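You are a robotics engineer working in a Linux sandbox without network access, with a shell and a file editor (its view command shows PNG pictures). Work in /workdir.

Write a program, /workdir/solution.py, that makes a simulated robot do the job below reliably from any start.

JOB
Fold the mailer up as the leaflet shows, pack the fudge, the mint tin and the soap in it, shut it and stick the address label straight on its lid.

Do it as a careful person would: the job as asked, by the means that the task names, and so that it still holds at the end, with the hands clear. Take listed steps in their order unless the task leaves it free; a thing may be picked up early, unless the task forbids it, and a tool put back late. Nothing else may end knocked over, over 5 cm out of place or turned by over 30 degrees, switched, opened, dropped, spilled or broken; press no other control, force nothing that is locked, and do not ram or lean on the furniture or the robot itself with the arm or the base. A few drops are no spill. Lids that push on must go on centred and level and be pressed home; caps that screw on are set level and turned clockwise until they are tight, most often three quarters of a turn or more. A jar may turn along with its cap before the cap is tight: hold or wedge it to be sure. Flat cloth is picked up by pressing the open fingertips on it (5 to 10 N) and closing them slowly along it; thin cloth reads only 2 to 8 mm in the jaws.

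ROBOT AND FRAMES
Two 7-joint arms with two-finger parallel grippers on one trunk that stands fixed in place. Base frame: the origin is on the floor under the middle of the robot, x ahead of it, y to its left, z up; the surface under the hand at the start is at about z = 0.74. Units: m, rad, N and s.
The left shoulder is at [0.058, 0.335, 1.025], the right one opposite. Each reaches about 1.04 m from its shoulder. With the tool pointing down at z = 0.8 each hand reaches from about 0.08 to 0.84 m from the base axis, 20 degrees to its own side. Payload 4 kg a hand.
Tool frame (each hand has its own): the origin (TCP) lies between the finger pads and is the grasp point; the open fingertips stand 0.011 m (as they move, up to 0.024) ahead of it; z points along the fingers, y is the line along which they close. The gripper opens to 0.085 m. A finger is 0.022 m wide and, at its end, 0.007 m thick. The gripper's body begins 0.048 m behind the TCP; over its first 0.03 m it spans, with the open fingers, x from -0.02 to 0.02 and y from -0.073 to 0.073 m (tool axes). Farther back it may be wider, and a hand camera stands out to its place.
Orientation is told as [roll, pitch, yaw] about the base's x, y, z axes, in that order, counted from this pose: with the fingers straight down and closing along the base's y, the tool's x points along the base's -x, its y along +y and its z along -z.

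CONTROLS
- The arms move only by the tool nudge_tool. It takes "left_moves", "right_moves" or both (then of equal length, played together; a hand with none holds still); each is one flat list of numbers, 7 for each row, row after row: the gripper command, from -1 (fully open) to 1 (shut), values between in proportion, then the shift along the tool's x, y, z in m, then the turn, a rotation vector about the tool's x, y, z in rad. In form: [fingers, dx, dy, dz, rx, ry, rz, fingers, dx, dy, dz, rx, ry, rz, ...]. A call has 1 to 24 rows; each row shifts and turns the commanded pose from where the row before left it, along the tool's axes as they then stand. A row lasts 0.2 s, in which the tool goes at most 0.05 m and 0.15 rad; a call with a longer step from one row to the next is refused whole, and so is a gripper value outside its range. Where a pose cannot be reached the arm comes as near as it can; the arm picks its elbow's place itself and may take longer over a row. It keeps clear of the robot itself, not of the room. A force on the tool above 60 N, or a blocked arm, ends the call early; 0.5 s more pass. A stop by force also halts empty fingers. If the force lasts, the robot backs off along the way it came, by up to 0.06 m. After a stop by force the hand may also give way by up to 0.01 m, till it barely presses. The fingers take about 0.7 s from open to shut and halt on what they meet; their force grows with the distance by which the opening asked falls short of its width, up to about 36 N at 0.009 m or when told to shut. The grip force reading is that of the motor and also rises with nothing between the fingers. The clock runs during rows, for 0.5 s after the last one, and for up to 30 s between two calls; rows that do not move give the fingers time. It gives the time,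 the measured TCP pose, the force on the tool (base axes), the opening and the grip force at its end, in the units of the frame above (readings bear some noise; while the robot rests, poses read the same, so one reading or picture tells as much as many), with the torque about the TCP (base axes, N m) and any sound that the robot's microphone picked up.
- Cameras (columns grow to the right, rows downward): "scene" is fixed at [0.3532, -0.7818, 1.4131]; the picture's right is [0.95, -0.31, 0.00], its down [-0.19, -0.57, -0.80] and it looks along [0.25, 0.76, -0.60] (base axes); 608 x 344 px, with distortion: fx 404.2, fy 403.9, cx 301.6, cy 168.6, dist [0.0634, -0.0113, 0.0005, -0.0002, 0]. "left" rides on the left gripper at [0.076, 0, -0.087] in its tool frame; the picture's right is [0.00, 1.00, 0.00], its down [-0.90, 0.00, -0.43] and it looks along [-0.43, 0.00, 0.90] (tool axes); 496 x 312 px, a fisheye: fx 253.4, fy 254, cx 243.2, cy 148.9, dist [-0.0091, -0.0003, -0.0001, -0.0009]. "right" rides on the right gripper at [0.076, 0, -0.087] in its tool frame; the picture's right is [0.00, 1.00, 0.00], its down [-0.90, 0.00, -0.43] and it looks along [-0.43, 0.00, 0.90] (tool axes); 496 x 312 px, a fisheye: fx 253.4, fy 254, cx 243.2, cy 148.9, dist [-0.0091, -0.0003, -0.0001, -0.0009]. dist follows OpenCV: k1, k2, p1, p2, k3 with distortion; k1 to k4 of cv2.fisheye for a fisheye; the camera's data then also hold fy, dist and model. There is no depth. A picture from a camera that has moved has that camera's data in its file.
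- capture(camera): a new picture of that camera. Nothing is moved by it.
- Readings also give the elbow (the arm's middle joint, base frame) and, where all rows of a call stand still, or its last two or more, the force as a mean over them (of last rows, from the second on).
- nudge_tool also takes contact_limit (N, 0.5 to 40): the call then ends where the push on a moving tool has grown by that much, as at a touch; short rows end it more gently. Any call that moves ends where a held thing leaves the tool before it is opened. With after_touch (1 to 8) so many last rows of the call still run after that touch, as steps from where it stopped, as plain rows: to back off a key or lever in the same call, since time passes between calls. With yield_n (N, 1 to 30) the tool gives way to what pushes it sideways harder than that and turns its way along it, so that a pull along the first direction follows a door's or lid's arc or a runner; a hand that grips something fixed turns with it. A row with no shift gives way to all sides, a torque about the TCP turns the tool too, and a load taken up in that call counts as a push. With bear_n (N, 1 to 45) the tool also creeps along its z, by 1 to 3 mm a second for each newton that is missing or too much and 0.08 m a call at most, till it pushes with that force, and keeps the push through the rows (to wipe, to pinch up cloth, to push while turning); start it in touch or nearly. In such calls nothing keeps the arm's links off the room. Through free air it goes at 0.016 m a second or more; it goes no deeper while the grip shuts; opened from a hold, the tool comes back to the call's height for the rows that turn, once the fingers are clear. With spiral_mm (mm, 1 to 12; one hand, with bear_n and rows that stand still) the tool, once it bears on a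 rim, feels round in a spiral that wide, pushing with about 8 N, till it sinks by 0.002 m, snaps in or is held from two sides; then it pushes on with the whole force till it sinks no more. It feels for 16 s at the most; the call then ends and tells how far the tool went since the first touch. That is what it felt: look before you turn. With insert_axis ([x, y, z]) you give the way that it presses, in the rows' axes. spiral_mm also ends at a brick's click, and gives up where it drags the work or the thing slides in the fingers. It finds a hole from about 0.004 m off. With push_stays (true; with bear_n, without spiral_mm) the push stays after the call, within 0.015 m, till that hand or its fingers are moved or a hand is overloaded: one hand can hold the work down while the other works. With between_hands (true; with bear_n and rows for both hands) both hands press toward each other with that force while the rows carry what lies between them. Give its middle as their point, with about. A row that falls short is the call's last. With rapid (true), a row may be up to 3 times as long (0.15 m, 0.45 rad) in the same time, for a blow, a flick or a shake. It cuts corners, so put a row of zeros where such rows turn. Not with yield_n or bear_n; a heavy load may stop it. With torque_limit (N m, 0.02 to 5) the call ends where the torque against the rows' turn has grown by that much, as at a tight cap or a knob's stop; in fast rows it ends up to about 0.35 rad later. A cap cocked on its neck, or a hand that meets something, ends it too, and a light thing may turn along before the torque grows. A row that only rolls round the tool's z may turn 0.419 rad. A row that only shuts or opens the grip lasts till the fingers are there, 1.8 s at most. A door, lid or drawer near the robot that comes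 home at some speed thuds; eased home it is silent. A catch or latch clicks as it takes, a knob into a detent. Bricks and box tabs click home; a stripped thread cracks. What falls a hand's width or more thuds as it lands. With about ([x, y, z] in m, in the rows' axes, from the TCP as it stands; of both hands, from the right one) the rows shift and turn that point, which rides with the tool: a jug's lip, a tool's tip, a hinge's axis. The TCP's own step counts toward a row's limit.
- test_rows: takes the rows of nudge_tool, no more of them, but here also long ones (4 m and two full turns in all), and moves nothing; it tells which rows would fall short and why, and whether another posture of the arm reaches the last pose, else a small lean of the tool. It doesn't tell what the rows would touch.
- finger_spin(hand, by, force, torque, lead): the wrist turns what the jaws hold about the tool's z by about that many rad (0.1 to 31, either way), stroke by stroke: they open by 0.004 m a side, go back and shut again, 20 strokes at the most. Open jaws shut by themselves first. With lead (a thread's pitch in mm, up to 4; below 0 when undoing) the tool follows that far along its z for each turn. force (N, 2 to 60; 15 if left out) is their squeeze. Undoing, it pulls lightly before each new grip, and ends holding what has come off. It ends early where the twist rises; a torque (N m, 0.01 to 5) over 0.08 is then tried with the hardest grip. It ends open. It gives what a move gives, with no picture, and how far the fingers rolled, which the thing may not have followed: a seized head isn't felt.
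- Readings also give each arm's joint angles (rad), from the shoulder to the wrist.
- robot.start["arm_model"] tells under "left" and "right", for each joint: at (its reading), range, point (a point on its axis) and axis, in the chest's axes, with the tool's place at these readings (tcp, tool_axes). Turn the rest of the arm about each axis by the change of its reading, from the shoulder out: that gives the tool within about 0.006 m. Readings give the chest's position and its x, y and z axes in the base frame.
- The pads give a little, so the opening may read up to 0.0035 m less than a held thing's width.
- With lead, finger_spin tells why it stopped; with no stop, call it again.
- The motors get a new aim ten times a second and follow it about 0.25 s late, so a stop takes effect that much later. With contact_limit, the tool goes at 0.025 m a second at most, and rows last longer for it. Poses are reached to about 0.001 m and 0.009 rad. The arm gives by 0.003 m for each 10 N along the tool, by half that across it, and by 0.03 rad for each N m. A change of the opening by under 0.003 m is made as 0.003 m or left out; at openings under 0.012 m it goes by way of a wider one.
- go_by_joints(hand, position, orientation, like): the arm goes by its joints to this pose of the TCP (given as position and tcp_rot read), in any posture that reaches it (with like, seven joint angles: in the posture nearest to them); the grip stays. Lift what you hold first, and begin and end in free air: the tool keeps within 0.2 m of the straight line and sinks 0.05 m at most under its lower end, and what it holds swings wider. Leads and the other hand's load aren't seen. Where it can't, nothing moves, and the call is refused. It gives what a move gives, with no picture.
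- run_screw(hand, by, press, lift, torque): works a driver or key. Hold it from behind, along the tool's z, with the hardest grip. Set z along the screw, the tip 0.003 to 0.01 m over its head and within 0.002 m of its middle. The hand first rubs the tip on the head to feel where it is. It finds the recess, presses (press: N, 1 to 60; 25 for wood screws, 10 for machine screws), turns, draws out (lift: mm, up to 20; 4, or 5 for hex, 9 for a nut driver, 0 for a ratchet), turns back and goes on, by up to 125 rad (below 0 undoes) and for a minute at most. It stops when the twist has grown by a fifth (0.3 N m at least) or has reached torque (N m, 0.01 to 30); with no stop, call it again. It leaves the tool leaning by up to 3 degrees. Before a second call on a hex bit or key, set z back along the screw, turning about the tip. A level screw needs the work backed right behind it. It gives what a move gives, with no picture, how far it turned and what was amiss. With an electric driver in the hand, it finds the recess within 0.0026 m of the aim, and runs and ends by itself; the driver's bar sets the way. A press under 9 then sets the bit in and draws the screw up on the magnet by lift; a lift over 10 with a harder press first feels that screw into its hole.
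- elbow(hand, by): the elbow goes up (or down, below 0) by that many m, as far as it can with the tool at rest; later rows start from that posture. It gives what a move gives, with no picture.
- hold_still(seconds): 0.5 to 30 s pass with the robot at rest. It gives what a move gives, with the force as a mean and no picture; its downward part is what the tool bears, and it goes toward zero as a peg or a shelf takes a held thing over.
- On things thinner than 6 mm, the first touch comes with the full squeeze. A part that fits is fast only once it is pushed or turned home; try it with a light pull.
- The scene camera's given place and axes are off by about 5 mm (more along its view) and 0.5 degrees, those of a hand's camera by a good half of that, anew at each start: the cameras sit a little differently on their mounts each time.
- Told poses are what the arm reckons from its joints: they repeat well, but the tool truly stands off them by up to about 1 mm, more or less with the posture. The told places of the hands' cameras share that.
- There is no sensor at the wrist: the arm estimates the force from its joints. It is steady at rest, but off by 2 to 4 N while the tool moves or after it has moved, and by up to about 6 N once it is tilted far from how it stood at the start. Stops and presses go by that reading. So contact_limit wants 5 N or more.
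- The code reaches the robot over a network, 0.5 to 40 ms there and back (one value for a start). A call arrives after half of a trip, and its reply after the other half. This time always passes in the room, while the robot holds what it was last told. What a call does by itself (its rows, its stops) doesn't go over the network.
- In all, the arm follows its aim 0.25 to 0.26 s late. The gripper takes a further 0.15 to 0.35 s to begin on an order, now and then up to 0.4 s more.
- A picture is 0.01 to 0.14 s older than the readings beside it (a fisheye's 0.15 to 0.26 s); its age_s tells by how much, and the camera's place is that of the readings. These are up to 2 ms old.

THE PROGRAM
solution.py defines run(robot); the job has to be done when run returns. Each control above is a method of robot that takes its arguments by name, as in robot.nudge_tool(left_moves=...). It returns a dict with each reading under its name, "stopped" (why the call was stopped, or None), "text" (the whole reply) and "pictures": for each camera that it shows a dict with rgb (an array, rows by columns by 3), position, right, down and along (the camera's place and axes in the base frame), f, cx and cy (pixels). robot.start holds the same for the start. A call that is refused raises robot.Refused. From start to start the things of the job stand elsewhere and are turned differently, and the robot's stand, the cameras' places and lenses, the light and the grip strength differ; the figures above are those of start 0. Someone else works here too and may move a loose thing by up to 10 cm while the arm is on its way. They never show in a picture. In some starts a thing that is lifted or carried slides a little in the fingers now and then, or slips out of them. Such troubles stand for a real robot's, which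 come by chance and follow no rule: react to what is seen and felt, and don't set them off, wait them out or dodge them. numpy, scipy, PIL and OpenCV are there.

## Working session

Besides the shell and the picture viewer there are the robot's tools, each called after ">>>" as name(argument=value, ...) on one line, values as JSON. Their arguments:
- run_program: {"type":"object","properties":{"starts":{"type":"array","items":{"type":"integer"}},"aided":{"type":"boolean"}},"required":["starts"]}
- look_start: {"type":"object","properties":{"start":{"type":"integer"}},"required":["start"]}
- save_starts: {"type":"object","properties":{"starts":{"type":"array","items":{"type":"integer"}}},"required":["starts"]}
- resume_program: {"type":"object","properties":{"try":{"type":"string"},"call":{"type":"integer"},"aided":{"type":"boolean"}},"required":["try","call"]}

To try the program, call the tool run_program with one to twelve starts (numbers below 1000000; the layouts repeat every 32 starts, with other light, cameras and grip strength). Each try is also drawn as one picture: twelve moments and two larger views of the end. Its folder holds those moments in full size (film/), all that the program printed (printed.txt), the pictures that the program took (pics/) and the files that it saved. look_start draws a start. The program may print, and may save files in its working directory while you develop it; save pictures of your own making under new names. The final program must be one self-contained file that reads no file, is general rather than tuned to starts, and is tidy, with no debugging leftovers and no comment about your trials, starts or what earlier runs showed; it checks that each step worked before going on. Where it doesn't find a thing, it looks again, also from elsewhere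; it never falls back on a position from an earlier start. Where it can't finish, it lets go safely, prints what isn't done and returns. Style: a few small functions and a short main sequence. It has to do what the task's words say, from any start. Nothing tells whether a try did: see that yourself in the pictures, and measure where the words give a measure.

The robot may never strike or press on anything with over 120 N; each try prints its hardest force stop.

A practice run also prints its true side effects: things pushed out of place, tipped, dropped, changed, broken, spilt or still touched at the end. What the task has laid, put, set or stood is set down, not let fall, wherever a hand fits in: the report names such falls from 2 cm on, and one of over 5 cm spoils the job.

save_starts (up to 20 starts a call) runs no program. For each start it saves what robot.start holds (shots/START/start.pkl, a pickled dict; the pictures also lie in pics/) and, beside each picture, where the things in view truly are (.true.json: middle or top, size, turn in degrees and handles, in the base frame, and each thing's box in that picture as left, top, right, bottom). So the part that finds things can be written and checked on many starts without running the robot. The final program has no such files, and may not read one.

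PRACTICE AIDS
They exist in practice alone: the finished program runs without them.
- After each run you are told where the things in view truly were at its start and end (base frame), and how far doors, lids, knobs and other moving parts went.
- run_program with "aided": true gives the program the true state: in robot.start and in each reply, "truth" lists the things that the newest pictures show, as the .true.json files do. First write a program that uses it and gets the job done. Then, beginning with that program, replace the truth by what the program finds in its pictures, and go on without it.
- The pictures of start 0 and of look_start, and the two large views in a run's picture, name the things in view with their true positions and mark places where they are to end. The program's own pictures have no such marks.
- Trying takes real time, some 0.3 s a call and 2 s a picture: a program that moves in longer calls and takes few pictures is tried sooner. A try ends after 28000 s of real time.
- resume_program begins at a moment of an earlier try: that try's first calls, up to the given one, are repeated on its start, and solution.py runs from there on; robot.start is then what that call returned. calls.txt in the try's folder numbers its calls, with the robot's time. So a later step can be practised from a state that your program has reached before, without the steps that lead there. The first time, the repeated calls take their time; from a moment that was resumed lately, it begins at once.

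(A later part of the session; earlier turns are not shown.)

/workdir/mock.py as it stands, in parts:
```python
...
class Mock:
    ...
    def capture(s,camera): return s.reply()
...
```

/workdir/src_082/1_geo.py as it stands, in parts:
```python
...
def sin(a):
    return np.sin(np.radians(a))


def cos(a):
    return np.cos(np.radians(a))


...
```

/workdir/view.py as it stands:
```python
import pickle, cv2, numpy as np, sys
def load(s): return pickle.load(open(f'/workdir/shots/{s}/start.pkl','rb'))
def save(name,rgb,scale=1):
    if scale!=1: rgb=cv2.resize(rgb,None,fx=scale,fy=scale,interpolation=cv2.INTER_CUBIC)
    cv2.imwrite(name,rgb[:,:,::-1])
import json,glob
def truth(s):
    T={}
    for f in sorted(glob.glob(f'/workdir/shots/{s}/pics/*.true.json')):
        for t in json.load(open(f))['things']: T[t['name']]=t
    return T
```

>>> run_program(starts=[300,301,302,303,304,305,306,307,308,309,310,311])

```text
start 300: the program ran to its end; ended at 929 s after 525 calls; force stops 0; side effects: none; picture: runs/082_start300/film.png
truly, at the start (base frame, m): mailer middle [0.581, 0.041, 0.741], turned -11.0 degrees; fudge middle [0.779, 0.334, 0.748], turned 154.0 degrees; mailer inside top [0.582, 0.045, 0.743], turned -11.0 degrees; mint tin middle [0.601, 0.42, 0.748], turned 24.0 degrees; soap middle [0.495, 0.506, 0.748], turned 63.0 degrees; address label middle [0.564, -0.39, 0.816], turned -112.0 degrees; mailer left lid wing middle [0.505, 0.245, 0.741], turned to 0.0 degrees (shut 90.0, open 0.0); mailer left back ear middle [0.479, 0.155, 0.741], turned to 0.0 degrees (shut 90.0, open 0.0); mailer left front ear middle [0.444, -0.026, 0.741], turned to -0.0 degrees (shut 90.0, open 0.0); mailer lid middle [0.616, 0.224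, 0.741], turned to -0.0 degrees (shut 90.0, open 0.0); mailer tuck flap middle [0.633, 0.31, 0.741], turned to -0.0 degrees (shut 90.0, open 0.0); mailer left wall top middle [0.413, 0.074, 0.741], turned to -0.0 degrees (shut 90.0, open 0.0); mailer left inner wall middle [0.377, 0.081, 0.741], turned to -0.0 degrees (shut 90.0, open 0.0); mailer left outer wall middle [0.45, 0.067, 0.741], turned to -0.0 degrees (shut 90.0, open 0.0); mailer back wall middle [0.599, 0.133, 0.741], turned to -0.0 degrees (shut 90.0, open 0.0); mailer front wall middle [0.563, -0.05, 0.741], turned to 0.0 degrees (shut 90.0, open 0.0)
truly, at the end (base frame, m): address label middle [0.534, 0.002, 0.811], turned -91.0 degrees
truly, parts that move: mailer left lid wing turns from 90 (shut) to 0 (open) degrees: 0 at the start, 0 to 163.1 on the way, 91.2 at the end; mailer left back ear turns from 90 (shut) to 0 (open) degrees: 0 at the start, -17.4 to 153.2 on the way, 89.5 at the end; mailer left front ear turns from 90 (shut) to 0 (open) degrees: -0 at the start, -16.9 to 152.7 on the way, 89.5 at the end; mailer lid turns from 90 (shut) to 0 (open) degrees: -0 at the start, -3.5 to 91.5 on the way, 91.3 at the end; mailer tuck flap turns from 90 (shut) to 0 (open) degrees: -0 at the start, -0 to 132.6 on the way, 88.3 at the end; mailer left wall top turns from 90 (shut) to 0 (open) degrees: -0 at the start, -0 to 94 on the way, 89.6 at the end; mailer left inner wall turns from 90 (shut) to 0 (open) degrees: -0 at the start, -0 to 154.5 on the way, 89.8 at the end; mailer left outer wall turns from 90 (shut) to 0 (open) degrees: -0 at the start, -0 to 90.5 on the way, 89.6 at the end

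start 301: the program ran to its end; ended at 124 s after 93 calls; force stops 1, the hardest at 60 N; side effects: none; picture: runs/082_start301/film.png
truly, at the start (base frame, m): mailer middle [0.545, -0.205, 0.741], turned -30.0 degrees; fudge middle [0.453, 0.086, 0.748], turned 165.0 degrees; mailer inside top [0.547, -0.201, 0.743], turned -30.0 degrees; mint tin middle [0.66, 0.157, 0.748], turned -96.0 degrees; soap middle [0.479, 0.366, 0.748], turned -151.0 degrees; address label middle [0.497, -0.449, 0.816], turned -88.0 degrees; mailer front wall middle [0.498, -0.286, 0.741], turned to 0.0 degrees (shut 90.0, open 0.0); mailer left front ear middle [0.393, -0.224, 0.741], turned to -0.0 degrees (shut 90.0, open 0.0); mailer left outer wall middle [0.429, -0.139, 0.741], turned to -0.0 degrees (shut 90.0, open 0.0); label feeder middle [0.53, -0.447, 0.777], turned -88.0 degrees; mailer right front ear middle [0.604, -0.345, 0.741], turned to -0.0 degrees (shut 90.0, open 0.0); mailer left wall top middle [0.396, -0.12, 0.741], turned to -0.0 degrees (shut 90.0, open 0.0); mailer back wall middle [0.591, -0.123, 0.741], turned to -0.0 degrees (shut 90.0, open 0.0); mailer right outer wall middle [0.66, -0.271, 0.741], turned to -0.0 degrees (shut 90.0, open 0.0); mailer left back ear middle [0.485, -0.064, 0.741], turned to 0.0 degrees (shut 90.0, open 0.0); mailer left inner wall middle [0.364, -0.101, 0.741], turned to -0.0 degrees (shut 90.0, open 0.0)
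truly, at the end (base frame, m): mailer middle [0.545, -0.205, 0.741], turned -30.0 degrees; fudge middle [0.621, 0.399, 0.748], turned 166.0 degrees; mailer inside top [0.547, -0.201, 0.743], turned -30.0 degrees; mint tin middle [0.729, 0.304, 0.748], turned -96.0 degrees; soap middle [0.465, 0.413, 0.748], turned -151.0 degrees; address label middle [0.497, -0.449, 0.816], turned -88.0 degrees
truly, parts that move: mailer front wall turns from 90 (shut) to 0 (open) degrees: 0 at the start, 0 to 0 on the way, 0 at the end; mailer left front ear turns from 90 (shut) to 0 (open) degrees: -0 at the start, -0 to -0 on the way, -0 at the end; mailer left outer wall turns from 90 (shut) to 0 (open) degrees: -0 at the start, -0 to -0 on the way, -0 at the end; mailer right front ear turns from 90 (shut) to 0 (open) degrees: -0 at the start, -0 to -0 on the way, -0 at the end; mailer left wall top turns from 90 (shut) to 0 (open) degrees: -0 at the start, -0 to -0 on the way, -0 at the end; mailer back wall turns from 90 (shut) to 0 (open) degrees: -0 at the start, -0 to -0 on the way, -0 at the end; mailer right outer wall turns from 90 (shut) to 0 (open) degrees: -0 at the start, -0 to -0 on the way, -0 at the end; mailer left back ear turns from 90 (shut) to 0 (open) degrees: 0 at the start, 0 to 0 on the way, 0 at the end
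Stopped: stopped in row 9 (right hand): the force on the tool passed its limit at 60 N (the readings are from after the stop); the commanded pose is now the measured one. Not done: lay out, fold tray, pack goods, shut mailer, label mailer

start 302: the program ran to its end; ended at 1002 s after 559 calls; force stops 0; side effects: none; picture: runs/082_start302/film.png
truly, at the start (base frame, m): mailer middle [0.626, -0.009, 0.741], turned 172.0 degrees; fudge middle [0.652, 0.381, 0.748], turned 177.0 degrees; mailer inside top [0.626, -0.013, 0.743], turned 172.0 degrees; mint tin middle [0.521, 0.284, 0.748], turned 28.0 degrees; soap middle [0.774, 0.214, 0.748], turned -169.0 degrees; address label middle [0.645, -0.457, 0.816], turned -70.0 degrees; mailer right lid wing middle [0.49, -0.178, 0.741], turned to 0.0 degrees (shut 90.0, open 0.0); mailer right back ear middle [0.494, -0.084, 0.741], turned to 0.0 degrees (shut 90.0, open 0.0); mailer right wall top middle [0.457, 0.014, 0.741], turned to -0.0 degrees (shut 90.0, open 0.0); mailer right outer wall middle [0.494, 0.009, 0.741], turned to -0.0 degrees (shut 90.0, open 0.0); mailer right inner wall middle [0.42, 0.019, 0.741], turned to -0.0 degrees (shut 90.0, open 0.0); mailer lid middle [0.602, -0.193, 0.741], turned to -0.0 degrees (shut 90.0, open 0.0); mailer back wall middle [0.614, -0.102, 0.741], turned to -0.0 degrees (shut 90.0, open 0.0); mailer right front ear middle [0.518, 0.099, 0.741], turned to -0.0 degrees (shut 90.0, open 0.0); mailer tuck flap middle [0.59, -0.28, 0.741], turned to -0.0 degrees (shut 90.0, open 0.0); mailer front wall middle [0.639, 0.083, 0.741], turned to 0.0 degrees (shut 90.0, open 0.0)
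truly, at the end (base frame, m): address label middle [0.533, 0.002, 0.81], turned -91.0 degrees
truly, parts that move: mailer right lid wing turns from 90 (shut) to 0 (open) degrees: 0 at the start, 0 to 158.8 on the way, 93.5 at the end; mailer right back ear turns from 90 (shut) to 0 (open) degrees: 0 at the start, -4.6 to 152.1 on the way, 89.5 at the end; mailer right wall top turns from 90 (shut) to 0 (open) degrees: -0 at the start, -0 to 94 on the way, 90.8 at the end; mailer right outer wall turns from 90 (shut) to 0 (open) degrees: -0 at the start, -0 to 90.5 on the way, 89.6 at the end; mailer right inner wall turns from 90 (shut) to 0 (open) degrees: -0 at the start, -0.1 to 154.6 on the way, 88.6 at the end; mailer lid turns from 90 (shut) to 0 (open) degrees: -0 at the start, -3.4 to 91.5 on the way, 91.3 at the end; mailer back wall turns from 90 (shut) to 0 (open) degrees: -0 at the start, -0 to 143.4 on the way, 90.6 at the end; mailer right front ear turns from 90 (shut) to 0 (open) degrees: -0 at the start, -5.2 to 157.6 on the way, 89.7 at the end

start 303: the program ran to its end; ended at 925 s after 528 calls; force stops 0; side effects: none; picture: runs/082_start303/film.png
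truly, at the start (base frame, m): mailer middle [0.496, 0.001, 0.741], turned -93.0 degrees; fudge middle [0.788, 0.175, 0.748], turned -34.0 degrees; mailer inside top [0.5, 0.0, 0.743], turned -93.0 degrees; mint tin middle [0.607, 0.335, 0.748], turned -77.0 degrees; soap middle [0.72, 0.339, 0.748], turned -93.0 degrees; address label middle [0.537, -0.445, 0.816], turned -80.0 degrees; mailer right wall top middle [0.488, -0.17, 0.741], turned to 0.0 degrees (shut 90.0, open 0.0); mailer right inner wall middle [0.486, -0.207, 0.741], turned to 0.0 degrees (shut 90.0, open 0.0); mailer right outer wall middle [0.49, -0.132, 0.741], turned to -0.0 degrees (shut 90.0, open 0.0); mailer right back ear middle [0.582, -0.125, 0.741], turned to 0.0 degrees (shut 90.0, open 0.0); mailer right front ear middle [0.398, -0.116, 0.741], turned to -0.0 degrees (shut 90.0, open 0.0); mailer right lid wing middle [0.676, -0.121, 0.741], turned to 0.0 degrees (shut 90.0, open 0.0); mailer back wall middle [0.59, -0.004, 0.741], turned to -0.0 degrees (shut 90.0, open 0.0); mailer front wall middle [0.403, 0.005, 0.741], turned to -0.0 degrees (shut 90.0, open 0.0); mailer left front ear middle [0.41, 0.126, 0.741], turned to -0.0 degrees (shut 90.0, open 0.0); mailer left inner wall middle [0.507, 0.208, 0.741], turned to 0.0 degrees (shut 90.0, open 0.0)
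truly, at the end (base frame, m): address label middle [0.535, 0.003, 0.811], turned -90.0 degrees
truly, parts that move: mailer right wall top turns from 90 (shut) to 0 (open) degrees: 0 at the start, 0 to 94 on the way, 90.9 at the end; mailer right inner wall turns from 90 (shut) to 0 (open) degrees: 0 at the start, 0 to 154.6 on the way, 88.6 at the end; mailer right outer wall turns from 90 (shut) to 0 (open) degrees: -0 at the start, -0 to 90.5 on the way, 89.6 at the end; mailer right back ear turns from 90 (shut) to 0 (open) degrees: 0 at the start, -6 to 151.2 on the way, 89.5 at the end; mailer right front ear turns from 90 (shut) to 0 (open) degrees: -0 at the start, -5.7 to 156.9 on the way, 89.6 at the end; mailer right lid wing turns from 90 (shut) to 0 (open) degrees: 0 at the start, 0 to 154.4 on the way, 90.5 at the end; mailer back wall turns from 90 (shut) to 0 (open) degrees: -0 at the start, -0 to 143.9 on the way, 90.5 at the end; mailer front wall turns from 90 (shut) to 0 (open) degrees: -0 at the start, -0 to 144 on the way, 89.4 at the end

start 304: the program ran to its end; ended at 990 s after 566 calls; force stops 0; side effects: none; picture: runs/082_start304/film.png
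truly, at the start (base frame, m): mailer middle [0.58, -0.083, 0.741], turned -9.0 degrees; fudge middle [0.687, 0.426, 0.748], turned -1.0 degrees; mailer inside top [0.581, -0.079, 0.743], turned -9.0 degrees; mint tin middle [0.397, 0.107, 0.748], turned -81.0 degrees; soap middle [0.629, 0.287, 0.748], turned -160.0 degrees; address label middle [0.441, -0.389, 0.816], turned -75.0 degrees; label feeder middle [0.473, -0.38, 0.777], turned -75.0 degrees; mailer left front ear middle [0.446, -0.154, 0.741], turned to -0.0 degrees (shut 90.0, open 0.0); mailer front wall middle [0.565, -0.175, 0.741], turned to 0.0 degrees (shut 90.0, open 0.0); mailer left outer wall middle [0.449, -0.062, 0.741], turned to -0.0 degrees (shut 90.0, open 0.0); mailer left wall top middle [0.411, -0.056, 0.741], turned to -0.0 degrees (shut 90.0, open 0.0); mailer right front ear middle [0.685, -0.193, 0.741], turned to -0.0 degrees (shut 90.0, open 0.0); mailer left lid wing middle [0.498, 0.118, 0.741], turned to 0.0 degrees (shut 90.0, open 0.0); mailer left inner wall middle [0.375, -0.05, 0.741], turned to -0.0 degrees (shut 90.0, open 0.0); mailer left back ear middle [0.475, 0.028, 0.741], turned to 0.0 degrees (shut 90.0, open 0.0); mailer right outer wall middle [0.711, -0.104, 0.741], turned to -0.0 degrees (shut 90.0, open 0.0)
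truly, at the end (base frame, m): address label middle [0.534, 0.003, 0.811], turned -91.0 degrees
truly, parts that move: mailer left front ear turns from 90 (shut) to 0 (open) degrees: -0 at the start, -15.3 to 153.8 on the way, 89.5 at the end; mailer front wall turns from 90 (shut) to 0 (open) degrees: 0 at the start, 0 to 142.8 on the way, 89.4 at the end; mailer left outer wall turns from 90 (shut) to 0 (open) degrees: -0 at the start, -0 to 90.5 on the way, 89.6 at the end; mailer left wall top turns from 90 (shut) to 0 (open) degrees: -0 at the start, -0 to 94 on the way, 89.9 at the end; mailer right front ear turns from 90 (shut) to 0 (open) degrees: -0 at the start, -5.8 to 155.3 on the way, 89.5 at the end; mailer left lid wing turns from 90 (shut) to 0 (open) degrees: 0 at the start, 0 to 159.8 on the way, 89.2 at the end; mailer left inner wall turns from 90 (shut) to 0 (open) degrees: -0 at the start, -0 to 154.4 on the way, 89.5 at the end; mailer left back ear turns from 90 (shut) to 0 (open) degrees: 0 at the start, -18 to 150.7 on the way, 89.5 at the end

start 305: the program ran to its end; ended at 972 s after 547 calls; force stops 0; side effects: none; picture: runs/082_start305/film.png
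truly, at the start (base frame, m): mailer middle [0.527, 0.079, 0.741], turned -103.0 degrees; fudge middle [0.626, 0.457, 0.748], turned -88.0 degrees; mailer inside top [0.531, 0.078, 0.743], turned -103.0 degrees; mint tin middle [0.707, 0.326, 0.748], turned 136.0 degrees; soap middle [0.455, 0.33, 0.748], turned 109.0 degrees; address label middle [0.519, -0.302, 0.816], turned -127.0 degrees; mailer left inner wall middle [0.573, 0.282, 0.741], turned to 0.0 degrees (shut 90.0, open 0.0); mailer left wall top middle [0.565, 0.246, 0.741], turned to 0.0 degrees (shut 90.0, open 0.0); mailer right wall top middle [0.489, -0.087, 0.741], turned to 0.0 degrees (shut 90.0, open 0.0); mailer right inner wall middle [0.481, -0.124, 0.741], turned to 0.0 degrees (shut 90.0, open 0.0); mailer right outer wall middle [0.498, -0.051, 0.741], turned to -0.0 degrees (shut 90.0, open 0.0); mailer right front ear middle [0.411, -0.019, 0.741], turned to -0.0 degrees (shut 90.0, open 0.0); mailer left front ear middle [0.464, 0.218, 0.741], turned to -0.0 degrees (shut 90.0, open 0.0); mailer left outer wall middle [0.557, 0.209, 0.741], turned to -0.0 degrees (shut 90.0, open 0.0); mailer right back ear middle [0.59, -0.06, 0.741], turned to 0.0 degrees (shut 90.0, open 0.0); mailer front wall middle [0.436, 0.1, 0.741], turned to 0.0 degrees (shut 90.0, open 0.0)
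truly, at the end (base frame, m): address label middle [0.534, 0.003, 0.811], turned -92.0 degrees
truly, parts that move: mailer left inner wall turns from 90 (shut) to 0 (open) degrees: 0 at the start, 0 to 154.4 on the way, 89.2 at the end; mailer left wall top turns from 90 (shut) to 0 (open) degrees: 0 at the start, 0 to 94 on the way, 90.2 at the end; mailer right wall top turns from 90 (shut) to 0 (open) degrees: 0 at the start, 0 to 94 on the way, 90.7 at the end; mailer right inner wall turns from 90 (shut) to 0 (open) degrees: 0 at the start, 0 to 154.5 on the way, 88.7 at the end; mailer right outer wall turns from 90 (shut) to 0 (open) degrees: -0 at the start, -0 to 90.5 on the way, 89.6 at the end; mailer right front ear turns from 90 (shut) to 0 (open) degrees: -0 at the start, -5.1 to 157.8 on the way, 89.5 at the end; mailer left front ear turns from 90 (shut) to 0 (open) degrees: -0 at the start, -17.2 to 156.9 on the way, 89.5 at the end; mailer left outer wall turns from 90 (shut) to 0 (open) degrees: -0 at the start, -0 to 90.5 on the way, 89.6 at the end

start 306: the program ran to its end; ended at 1040 s after 587 calls; force stops 0; side effects: none; picture: runs/082_start306/film.png
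truly, at the start (base frame, m): mailer middle [0.634, 0.065, 0.741], turned 140.0 degrees; fudge middle [0.733, 0.349, 0.748], turned 84.0 degrees; mailer inside top [0.631, 0.062, 0.743], turned 140.0 degrees; mint tin middle [0.508, 0.338, 0.748], turned -108.0 degrees; soap middle [0.456, 0.428, 0.748], turned 169.0 degrees; address label middle [0.518, -0.36, 0.816], turned -90.0 degrees; mailer right front ear middle [0.599, 0.213, 0.741], turned to -0.0 degrees (shut 90.0, open 0.0); mailer tuck flap middle [0.46, -0.146, 0.741], turned to -0.0 degrees (shut 90.0, open 0.0); mailer right inner wall middle [0.473, 0.197, 0.741], turned to 0.0 degrees (shut 90.0, open 0.0); mailer lid middle [0.516, -0.078, 0.741], turned to -0.0 degrees (shut 90.0, open 0.0); mailer right lid wing middle [0.429, -0.007, 0.741], turned to 0.0 degrees (shut 90.0, open 0.0); mailer right wall top middle [0.502, 0.174, 0.741], turned to 0.0 degrees (shut 90.0, open 0.0); mailer right outer wall middle [0.531, 0.149, 0.741], turned to -0.0 degrees (shut 90.0, open 0.0); mailer back wall middle [0.574, -0.007, 0.741], turned to -0.0 degrees (shut 90.0, open 0.0); mailer left lid wing middle [0.603, -0.15, 0.741], turned to 0.0 degrees (shut 90.0, open 0.0); mailer right back ear middle [0.482, 0.071, 0.741], turned to 0.0 degrees (shut 90.0, open 0.0)
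truly, at the end (base frame, m): address label middle [0.534, 0.004, 0.811], turned -91.0 degrees
truly, parts that move: mailer right front ear turns from 90 (shut) to 0 (open) degrees: -0 at the start, -5.3 to 156.3 on the way, 89.6 at the end; mailer tuck flap turns from 90 (shut) to 0 (open) degrees: -0 at the start, -0.3 to 127 on the way, 88.2 at the end; mailer right inner wall turns from 90 (shut) to 0 (open) degrees: 0 at the start, 0 to 154.6 on the way, 88.5 at the end; mailer lid turns from 90 (shut) to 0 (open) degrees: -0 at the start, -3.3 to 91.5 on the way, 91.4 at the end; mailer right lid wing turns from 90 (shut) to 0 (open) degrees: 0 at the start, 0 to 157.3 on the way, 93.1 at the end; mailer right wall top turns from 90 (shut) to 0 (open) degrees: 0 at the start, 0 to 94 on the way, 90.9 at the end; mailer right outer wall turns from 90 (shut) to 0 (open) degrees: -0 at the start, -0 to 90.5 on the way, 89.6 at the end; mailer back wall turns from 90 (shut) to 0 (open) degrees: -0 at the start, -0.1 to 143.4 on the way, 90.2 at the end

start 307: the program ran to its end; ended at 959 s after 556 calls; force stops 0; side effects: none; picture: runs/082_start307/film.png
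truly, at the start (base frame, m): mailer middle [0.55, -0.092, 0.741], turned -77.0 degrees; fudge middle [0.611, 0.241, 0.748], turned -161.0 degrees; mailer inside top [0.554, -0.091, 0.743], turned -77.0 degrees; mint tin middle [0.575, 0.364, 0.748], turned 138.0 degrees; soap middle [0.728, 0.177, 0.748], turned 177.0 degrees; address label middle [0.718, -0.457, 0.816], turned -52.0 degrees; mailer right front ear middle [0.488, -0.231, 0.741], turned to -0.0 degrees (shut 90.0, open 0.0); mailer front wall middle [0.46, -0.113, 0.741], turned to 0.0 degrees (shut 90.0, open 0.0); mailer right outer wall middle [0.58, -0.222, 0.741], turned to -0.0 degrees (shut 90.0, open 0.0); mailer right wall top middle [0.588, -0.259, 0.741], turned to 0.0 degrees (shut 90.0, open 0.0); mailer left inner wall middle [0.504, 0.111, 0.741], turned to 0.0 degrees (shut 90.0, open 0.0); mailer right back ear middle [0.667, -0.19, 0.741], turned to 0.0 degrees (shut 90.0, open 0.0); mailer right inner wall middle [0.597, -0.295, 0.741], turned to 0.0 degrees (shut 90.0, open 0.0); mailer back wall middle [0.642, -0.071, 0.741], turned to -0.0 degrees (shut 90.0, open 0.0); mailer left wall top middle [0.512, 0.075, 0.741], turned to 0.0 degrees (shut 90.0, open 0.0); mailer left front ear middle [0.434, 0.006, 0.741], turned to -0.0 degrees (shut 90.0, open 0.0)
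truly, at the end (base frame, m): address label middle [0.535, 0.006, 0.81], turned -92.0 degrees
truly, parts that move: mailer right front ear turns from 90 (shut) to 0 (open) degrees: -0 at the start, -2.6 to 155.6 on the way, 89.6 at the end; mailer front wall turns from 90 (shut) to 0 (open) degrees: 0 at the start, 0 to 143.5 on the way, 89.4 at the end; mailer right outer wall turns from 90 (shut) to 0 (open) degrees: -0 at the start, -0 to 90.5 on the way, 89.6 at the end; mailer right wall top turns from 90 (shut) to 0 (open) degrees: 0 at the start, 0 to 94 on the way, 90.2 at the end; mailer left inner wall turns from 90 (shut) to 0 (open) degrees: 0 at the start, 0 to 154.4 on the way, 89.3 at the end; mailer right back ear turns from 90 (shut) to 0 (open) degrees: 0 at the start, -5.7 to 152.1 on the way, 89.5 at the end; mailer right inner wall turns from 90 (shut) to 0 (open) degrees: 0 at the start, -0.1 to 154.6 on the way, 89.2 at the end; mailer back wall turns from 90 (shut) to 0 (open) degrees: -0 at the start, -0.1 to 143.8 on the way, 90.8 at the end

start 308: the program ran to its end; ended at 959 s after 554 calls; force stops 0; side effects: none; picture: runs/082_start308/film.png
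truly, at the start (base frame, m): mailer middle [0.602, 0.019, 0.741], turned -127.0 degrees; fudge middle [0.805, 0.319, 0.748], turned -144.0 degrees; mailer inside top [0.605, 0.017, 0.743], turned -127.0 degrees; mint tin middle [0.631, 0.282, 0.748], turned 61.0 degrees; soap middle [0.536, 0.377, 0.748], turned 87.0 degrees; address label middle [0.609, -0.344, 0.816], turned -88.0 degrees; mailer right inner wall middle [0.477, -0.147, 0.741], turned to 0.0 degrees (shut 90.0, open 0.0); mailer right wall top middle [0.5, -0.117, 0.741], turned to 0.0 degrees (shut 90.0, open 0.0); mailer right outer wall middle [0.522, -0.087, 0.741], turned to -0.0 degrees (shut 90.0, open 0.0); mailer right back ear middle [0.603, -0.133, 0.741], turned to 0.0 degrees (shut 90.0, open 0.0); mailer left front ear middle [0.601, 0.172, 0.741], turned to -0.0 degrees (shut 90.0, open 0.0); mailer right front ear middle [0.456, -0.022, 0.741], turned to -0.0 degrees (shut 90.0, open 0.0); mailer right lid wing middle [0.683, -0.182, 0.741], turned to 0.0 degrees (shut 90.0, open 0.0); mailer front wall middle [0.528, 0.075, 0.741], turned to 0.0 degrees (shut 90.0, open 0.0); label feeder middle [0.642, -0.343, 0.777], turned -88.0 degrees; mailer back wall middle [0.677, -0.037, 0.741], turned to -0.0 degrees (shut 90.0, open 0.0)
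truly, at the end (base frame, m): address label middle [0.534, -0.001, 0.81], turned -92.0 degrees
truly, parts that move: mailer right inner wall turns from 90 (shut) to 0 (open) degrees: 0 at the start, -0.2 to 154.6 on the way, 89 at the end; mailer right wall top turns from 90 (shut) to 0 (open) degrees: 0 at the start, 0 to 92.5 on the way, 90.5 at the end; mailer right outer wall turns from 90 (shut) to 0 (open) degrees: -0 at the start, -0 to 90.5 on the way, 89.6 at the end; mailer right back ear turns from 90 (shut) to 0 (open) degrees: 0 at the start, -4.4 to 152.7 on the way, 89.5 at the end; mailer left front ear turns from 90 (shut) to 0 (open) degrees: -0 at the start, -15.6 to 154.9 on the way, 89.5 at the end; mailer right front ear turns from 90 (shut) to 0 (open) degrees: -0 at the start, -6 to 157.4 on the way, 89.5 at the end; mailer right lid wing turns from 90 (shut) to 0 (open) degrees: 0 at the start, 0 to 158.4 on the way, 93.4 at the end; mailer front wall turns from 90 (shut) to 0 (open) degrees: 0 at the start, 0 to 142.9 on the way, 89.4 at the end

start 309: the program ran to its end; ended at 948 s after 552 calls; force stops 0; side effects: none; picture: runs/082_start309/film.png
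truly, at the start (base frame, m): mailer middle [0.505, -0.048, 0.741], turned -54.0 degrees; fudge middle [0.374, 0.287, 0.748], turned 60.0 degrees; mailer inside top [0.509, -0.045, 0.743], turned -54.0 degrees; mint tin middle [0.698, 0.299, 0.748], turned -178.0 degrees; soap middle [0.53, 0.321, 0.748], turned -82.0 degrees; address label middle [0.548, -0.394, 0.816], turned -113.0 degrees; mailer right front ear middle [0.503, -0.2, 0.741], turned to -0.0 degrees (shut 90.0, open 0.0); mailer right outer wall middle [0.584, -0.155, 0.741], turned to -0.0 degrees (shut 90.0, open 0.0); mailer right wall top middle [0.606, -0.185, 0.741], turned to 0.0 degrees (shut 90.0, open 0.0); mailer front wall middle [0.43, -0.103, 0.741], turned to 0.0 degrees (shut 90.0, open 0.0); mailer right inner wall middle [0.629, -0.215, 0.741], turned to 0.0 degrees (shut 90.0, open 0.0); mailer right back ear middle [0.651, -0.091, 0.741], turned to 0.0 degrees (shut 90.0, open 0.0); mailer back wall middle [0.581, 0.008, 0.741], turned to -0.0 degrees (shut 90.0, open 0.0); mailer left inner wall middle [0.382, 0.12, 0.741], turned to 0.0 degrees (shut 90.0, open 0.0); label feeder middle [0.579, -0.407, 0.777], turned -113.0 degrees; mailer left wall top middle [0.404, 0.09, 0.741], turned to 0.0 degrees (shut 90.0, open 0.0)
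truly, at the end (base frame, m): address label middle [0.533, 0.003, 0.81], turned -91.0 degrees
truly, parts that move: mailer right front ear turns from 90 (shut) to 0 (open) degrees: -0 at the start, -5.1 to 157.2 on the way, 89.6 at the end; mailer right outer wall turns from 90 (shut) to 0 (open) degrees: -0 at the start, -0 to 90.5 on the way, 89.6 at the end; mailer right wall top turns from 90 (shut) to 0 (open) degrees: 0 at the start, 0 to 92.5 on the way, 91 at the end; mailer front wall turns from 90 (shut) to 0 (open) degrees: 0 at the start, 0 to 143.8 on the way, 89.4 at the end; mailer right inner wall turns from 90 (shut) to 0 (open) degrees: 0 at the start, 0 to 154.6 on the way, 88.5 at the end; mailer right back ear turns from 90 (shut) to 0 (open) degrees: 0 at the start, -5.2 to 152 on the way, 89.5 at the end; mailer back wall turns from 90 (shut) to 0 (open) degrees: -0 at the start, -0 to 143.6 on the way, 90.5 at the end; mailer left inner wall turns from 90 (shut) to 0 (open) degrees: 0 at the start, 0 to 154.4 on the way, 90.1 at the end

start 310: the program ran to its end; ended at 949 s after 547 calls; force stops 0; side effects: none; picture: runs/082_start310/film.png
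truly, at the start (base frame, m): mailer middle [0.519, -0.096, 0.741], turned -101.0 degrees; fudge middle [0.762, 0.332, 0.748], turned 163.0 degrees; mailer inside top [0.523, -0.097, 0.743], turned -101.0 degrees; mint tin middle [0.61, 0.315, 0.748], turned 33.0 degrees; soap middle [0.802, 0.154, 0.748], turned 66.0 degrees; address label middle [0.694, -0.358, 0.816], turned -111.0 degrees; mailer left inner wall middle [0.56, 0.108, 0.741], turned to 0.0 degrees (shut 90.0, open 0.0); mailer left wall top middle [0.553, 0.071, 0.741], turned to 0.0 degrees (shut 90.0, open 0.0); mailer left front ear middle [0.453, 0.041, 0.741], turned to -0.0 degrees (shut 90.0, open 0.0); mailer left outer wall middle [0.545, 0.034, 0.741], turned to -0.0 degrees (shut 90.0, open 0.0); mailer right front ear middle [0.405, -0.197, 0.741], turned to -0.0 degrees (shut 90.0, open 0.0); mailer front wall middle [0.428, -0.078, 0.741], turned to 0.0 degrees (shut 90.0, open 0.0); mailer right outer wall middle [0.493, -0.227, 0.741], turned to -0.0 degrees (shut 90.0, open 0.0); mailer right wall top middle [0.486, -0.264, 0.741], turned to 0.0 degrees (shut 90.0, open 0.0); mailer right inner wall middle [0.478, -0.3, 0.741], turned to 0.0 degrees (shut 90.0, open 0.0); mailer left back ear middle [0.633, 0.005, 0.741], turned to 0.0 degrees (shut 90.0, open 0.0)
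truly, at the end (base frame, m): address label middle [0.529, 0.003, 0.81], turned -90.0 degrees
truly, parts that move: mailer left inner wall turns from 90 (shut) to 0 (open) degrees: 0 at the start, 0 to 154.5 on the way, 94.2 at the end; mailer left wall top turns from 90 (shut) to 0 (open) degrees: 0 at the start, 0 to 90.4 on the way, 85.2 at the end; mailer left front ear turns from 90 (shut) to 0 (open) degrees: -0 at the start, -17.2 to 157.2 on the way, 89.5 at the end; mailer left outer wall turns from 90 (shut) to 0 (open) degrees: -0 at the start, -0 to 90.5 on the way, 89.6 at the end; mailer right front ear turns from 90 (shut) to 0 (open) degrees: -0 at the start, -4.5 to 156.9 on the way, 89.6 at the end; mailer front wall turns from 90 (shut) to 0 (open) degrees: 0 at the start, 0 to 143.6 on the way, 89.4 at the end; mailer right outer wall turns from 90 (shut) to 0 (open) degrees: -0 at the start, -0 to 90.5 on the way, 89.6 at the end; mailer right wall top turns from 90 (shut) to 0 (open) degrees: 0 at the start, 0 to 94 on the way, 91 at the end

start 311: the program ran to its end; ended at 1016 s after 594 calls; force stops 0; side effects: none; picture: runs/082_start311/film.png
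truly, at the start (base frame, m): mailer middle [0.607, -0.022, 0.741], turned 56.0 degrees; fudge middle [0.747, 0.353, 0.748], turned -156.0 degrees; mailer inside top [0.603, -0.019, 0.743], turned 56.0 degrees; mint tin middle [0.533, 0.402, 0.748], turned -68.0 degrees; soap middle [0.448, 0.457, 0.748], turned -89.0 degrees; address label middle [0.523, -0.341, 0.816], turned -119.0 degrees; mailer left outer wall middle [0.532, -0.132, 0.741], turned to -0.0 degrees (shut 90.0, open 0.0); mailer left wall top middle [0.511, -0.163, 0.741], turned to 0.0 degrees (shut 90.0, open 0.0); mailer left inner wall middle [0.49, -0.194, 0.741], turned to 0.0 degrees (shut 90.0, open 0.0); mailer left back ear middle [0.462, -0.071, 0.741], turned to 0.0 degrees (shut 90.0, open 0.0); mailer left front ear middle [0.615, -0.174, 0.741], turned to -0.0 degrees (shut 90.0, open 0.0); mailer right lid wing middle [0.516, 0.176, 0.741], turned to 0.0 degrees (shut 90.0, open 0.0); mailer back wall middle [0.529, 0.031, 0.741], turned to -0.0 degrees (shut 90.0, open 0.0); mailer front wall middle [0.684, -0.074, 0.741], turned to 0.0 degrees (shut 90.0, open 0.0); mailer left lid wing middle [0.39, -0.011, 0.741], turned to 0.0 degrees (shut 90.0, open 0.0); label feeder middle [0.551, -0.357, 0.777], turned -119.0 degrees
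truly, at the end (base frame, m): address label middle [0.532, 0.003, 0.81], turned -92.0 degrees
truly, parts that move: mailer left outer wall turns from 90 (shut) to 0 (open) degrees: -0 at the start, -0 to 90.5 on the way, 89.6 at the end; mailer left wall top turns from 90 (shut) to 0 (open) degrees: 0 at the start, 0 to 92.8 on the way, 89 at the end; mailer left inner wall turns from 90 (shut) to 0 (open) degrees: 0 at the start, 0 to 149.9 on the way, 90.4 at the end; mailer left back ear turns from 90 (shut) to 0 (open) degrees: 0 at the start, -17 to 146.9 on the way, 89.5 at the end; mailer left front ear turns from 90 (shut) to 0 (open) degrees: -0 at the start, -15 to 156 on the way, 89.5 at the end; mailer right lid wing turns from 90 (shut) to 0 (open) degrees: 0 at the start, 0 to 156.1 on the way, 92.6 at the end; mailer back wall turns from 90 (shut) to 0 (open) degrees: -0 at the start, -0.3 to 142.8 on the way, 90.4 at the end; mailer front wall turns from 90 (shut) to 0 (open) degrees: 0 at the start, -0.1 to 142.6 on the way, 89.4 at the end
```

```bash
cd /workdir; cp solution.py final_082.py; tail -8 runs/082_start301/calls.txt | cut -c1-600; ls runs/082_start301 runs/082_start301/film
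```

```text
86 108.9 s capture
87 112.9 s nudge_tool
88 114.1 s nudge_tool
89 115.2 s nudge_tool
90 118.2 s nudge_tool
91 119.3 s nudge_tool
92 120.4 s nudge_tool
93 123.6 s nudge_tool
runs/082_start301:
calls.txt
film
film.png
pics
printed.txt
solution.py

runs/082_start301/film:
00_0s.png
01_11s.png
02_24s.png
03_29s.png
04_40s.png
05_52s.png
06_63s.png
07_75s.png
08_88s.png
09_95s.png
10_113s.png
11_124s.png
```

View /workdir/runs/082_start301/film.png

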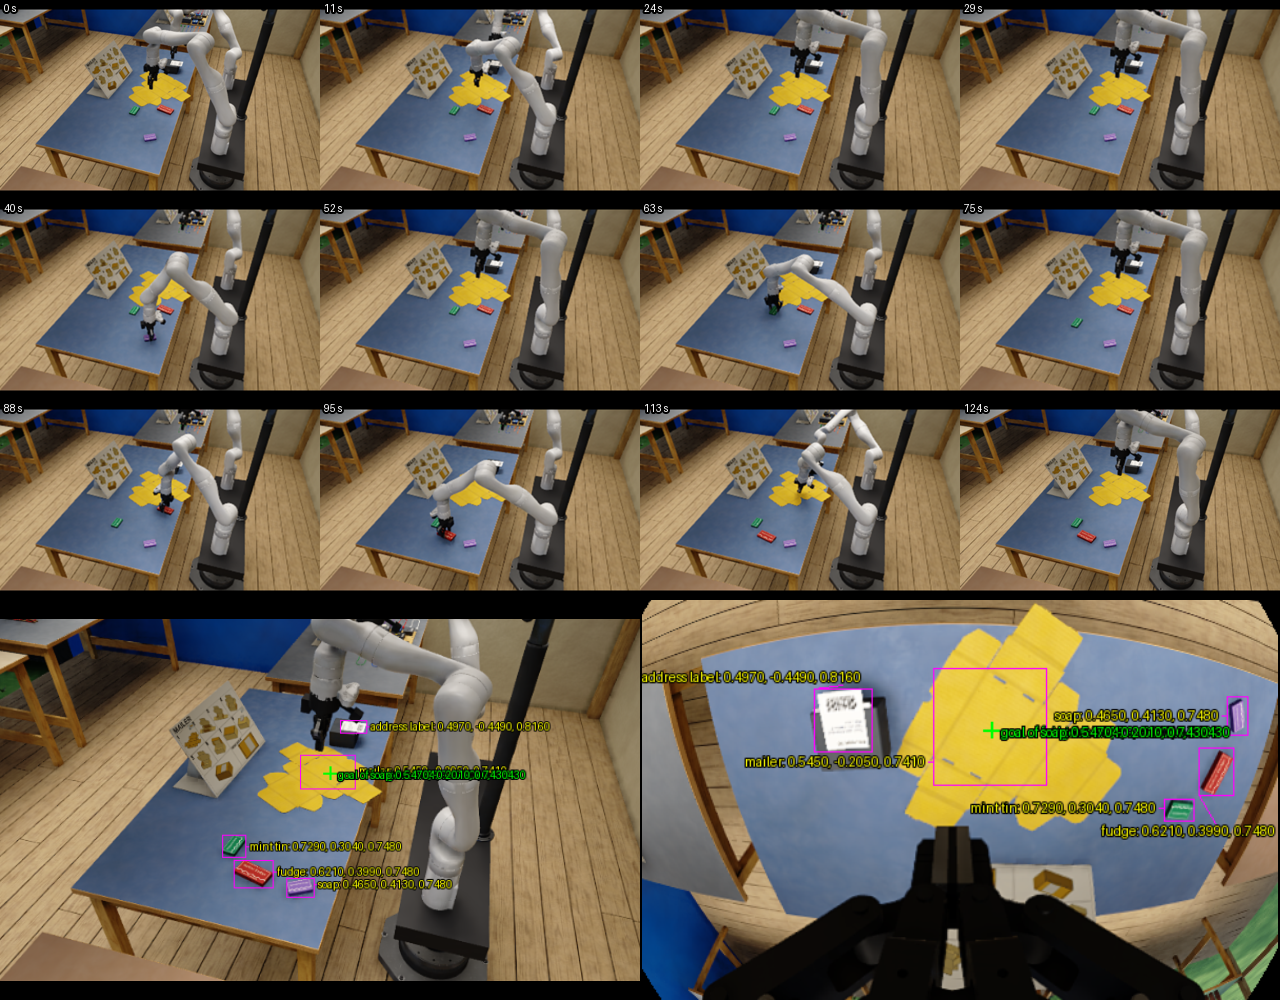

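```bash
cd /workdir && cat > solution.py <<'E'
def run(robot):
    s = robot.start
    print({k: s[k] for k in s if k.startswith('right_')}, s['stopped'])
    robot.capture(camera='left'); robot.capture(camera='right'); robot.capture(camera='scene')
E
cat map32.py | head -30; python3 - <<'E'
import json,glob,numpy as np
out=[]
for s in range(32):
    T={}
    for f in glob.glob(f'/workdir/shots/{s}/**/*.true.json',recursive=True):
        d=json.load(open(f)); d=d if isinstance(d,list) else d.get('things',d)
        for t in d: T[t['name']]=t
    if 'mailer' not in T or 'address label' not in T: print(s,'?',list(T)[:3]); continue
    m=T['mailer']; l=T['address label']; a=np.radians(l['yaw']); R=np.array([[np.cos(a),-np.sin(a)],[np.sin(a),np.cos(a)]])
    c=np.array([l['centre'][:2]+R@[x,y] for x in(-.06,.06) for y in(-.026,.092)])
    out.append((round(m['centre'][1]-c[:,1].max(),3),s,m['centre'][:2],m['yaw'],c[c[:,1].argmax()].round(3)))
for o in sorted(out)[:10]: print(o)
E
```

```text
from view import *
from base import *
ims=[]
for s in range(32):
    S=load(s); T=truth(s)
    res=0.004
    im=ortho(S['pictures']['scene'],[1.15,0.85,0.74],[0,-1,0],[-1,0,0],int(1.65/res),int(0.95/res),res).copy()
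    cv2.putText(im,str(s),(3,16),0,0.6,(255,0,0),2)
    for x in (0.3,0.5,0.7,0.9): cv2.line(im,(0,int((1.15-x)/res)),(8,int((1.15-x)/res)),(255,255,255),1)
    cv2.drawMarker(im,(int(0.85/res),int((1.15-.52)/res)),(255,0,255),0,8)
    ims.append(im)
    m=T['mailer']; print(s,m['centre'][:2],m['yaw'],[ (n[:4],T[n]['centre'][:2],T[n]['yaw']) for n in ('fudge','mint tin','soap','address label') if n in T])
for k in range(2):
    I=ims[16*k:16*k+16]
    save(f'v/map{k}.png',np.vstack([np.hstack(I[i:i+4]) for i in range(0,16,4)]))
print([k for k in T if not k.startswith('mailer ')])
(np.float64(0.18), 13, [0.545, -0.205], -30.0, array([ 0.588, -0.385]))
(np.float64(0.183), 8, [0.569, -0.072], -18.0, array([ 0.516, -0.255]))
(np.float64(0.185), 3, [0.498, -0.136], -15.0, array([ 0.484, -0.321]))
(np.float64(0.197), 22, [0.519, -0.096], -101.0, array([ 0.691, -0.293]))
(np.float64(0.207), 31, [0.521, 0.024], -84.0, array([ 0.654, -0.183]))
(np.float64(0.212), 4, [0.519, -0.041], -99.0, array([ 0.714, -0.253]))
(np.float64(0.224), 16, [0.58, -0.083], -9.0, array([ 0.514, -0.307]))
(np.float64(0.254), 23, [0.607, -0.022], 56.0, array([ 0.529, -0.276]))
(np.float64(0.255), 26, [0.606, -0.095], 7.0, array([ 0.647, -0.35 ]))
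(np.float64(0.26), 9, [0.584, -0.028], -56.0, array([ 0.712, -0.288]))
```

>>> resume_program(try="082_start301", call=87)

```text
start 301: the program ran to its end; ended at 113 s after 3 calls; force stops 1, the hardest at 60 N; side effects: post label feed is still touched; picture: runs/083_start301/film.png
truly, at the start (base frame, m): mailer middle [0.545, -0.205, 0.741], turned -30.0 degrees; fudge middle [0.453, 0.086, 0.748], turned 165.0 degrees; mailer inside top [0.547, -0.201, 0.743], turned -30.0 degrees; mint tin middle [0.66, 0.157, 0.748], turned -96.0 degrees; soap middle [0.479, 0.366, 0.748], turned -151.0 degrees; address label middle [0.497, -0.449, 0.816], turned -88.0 degrees; mailer front wall middle [0.498, -0.286, 0.741], turned to 0.0 degrees (shut 90.0, open 0.0); mailer left front ear middle [0.393, -0.224, 0.741], turned to -0.0 degrees (shut 90.0, open 0.0); mailer left outer wall middle [0.429, -0.139, 0.741], turned to -0.0 degrees (shut 90.0, open 0.0); label feeder middle [0.53, -0.447, 0.777], turned -88.0 degrees; mailer right front ear middle [0.604, -0.345, 0.741], turned to -0.0 degrees (shut 90.0, open 0.0); mailer left wall top middle [0.396, -0.12, 0.741], turned to -0.0 degrees (shut 90.0, open 0.0); mailer back wall middle [0.591, -0.123, 0.741], turned to -0.0 degrees (shut 90.0, open 0.0); mailer right outer wall middle [0.66, -0.271, 0.741], turned to -0.0 degrees (shut 90.0, open 0.0); mailer left back ear middle [0.485, -0.064, 0.741], turned to 0.0 degrees (shut 90.0, open 0.0); mailer left inner wall middle [0.364, -0.101, 0.741], turned to -0.0 degrees (shut 90.0, open 0.0)
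truly, at the end (base frame, m): mailer middle [0.545, -0.205, 0.741], turned -30.0 degrees; fudge middle [0.621, 0.399, 0.748], turned 166.0 degrees; mailer inside top [0.547, -0.201, 0.743], turned -30.0 degrees; mint tin middle [0.729, 0.304, 0.748], turned -96.0 degrees; soap middle [0.465, 0.413, 0.748], turned -151.0 degrees; address label middle [0.497, -0.449, 0.816], turned -88.0 degrees; mailer left back ear middle [0.485, -0.064, 0.741], turned to 0.0 degrees (shut 90.0, open 0.0); mailer front wall middle [0.498, -0.286, 0.741], turned to 0.0 degrees (shut 90.0, open 0.0); mailer right front ear middle [0.604, -0.345, 0.741], turned to -0.0 degrees (shut 90.0, open 0.0); mailer back wall middle [0.591, -0.123, 0.741], turned to -0.0 degrees (shut 90.0, open 0.0); mailer left lid wing middle [0.539, 0.012, 0.741], turned to 0.0 degrees (shut 90.0, open 0.0); mailer lid middle [0.637, -0.044, 0.741], turned to -0.0 degrees (shut 90.0, open 0.0); label feeder middle [0.53, -0.447, 0.777], turned -88.0 degrees; mailer left outer wall middle [0.429, -0.139, 0.741], turned to -0.0 degrees (shut 90.0, open 0.0); mailer right outer wall middle [0.66, -0.271, 0.741], turned to -0.0 degrees (shut 90.0, open 0.0); mailer left wall top middle [0.396, -0.12, 0.741], turned to -0.0 degrees (shut 90.0, open 0.0)
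truly, parts that move: mailer front wall turns from 90 (shut) to 0 (open) degrees: 0 at the start, 0 to 0 on the way, 0 at the end; mailer left front ear turns from 90 (shut) to 0 (open) degrees: -0 at the start, -0 to -0 on the way, -0 at the end; mailer left outer wall turns from 90 (shut) to 0 (open) degrees: -0 at the start, -0 to -0 on the way, -0 at the end; mailer right front ear turns from 90 (shut) to 0 (open) degrees: -0 at the start, -0 to -0 on the way, -0 at the end; mailer left wall top turns from 90 (shut) to 0 (open) degrees: -0 at the start, -0 to -0 on the way, -0 at the end; mailer back wall turns from 90 (shut) to 0 (open) degrees: -0 at the start, -0 to -0 on the way, -0 at the end; mailer right outer wall turns from 90 (shut) to 0 (open) degrees: -0 at the start, -0 to -0 on the way, -0 at the end; mailer left back ear turns from 90 (shut) to 0 (open) degrees: 0 at the start, 0 to 0 on the way, 0 at the end
{'right_position': [0.5371, -0.3321, 0.789], 'right_tcp_rot': [0.262, -0.206, 0.0], 'right_ft_force': [-0.9, 0.1, 1.9], 'right_ft_torque': [-0.03, 0.05, 0.03], 'right_opening': 0.0, 'right_grip_force': 0.0, 'right_joint angles': [-0.857, 1.042, -1.112, 1.904, 1.082, 0.688, 2.412], 'right_elbow': [0.2891, -0.6079, 1.242]} stopped in row 9 (right hand): the force on the tool passed its limit at 60 N (the readings are from after the stop); the commanded pose is now the measured one
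```

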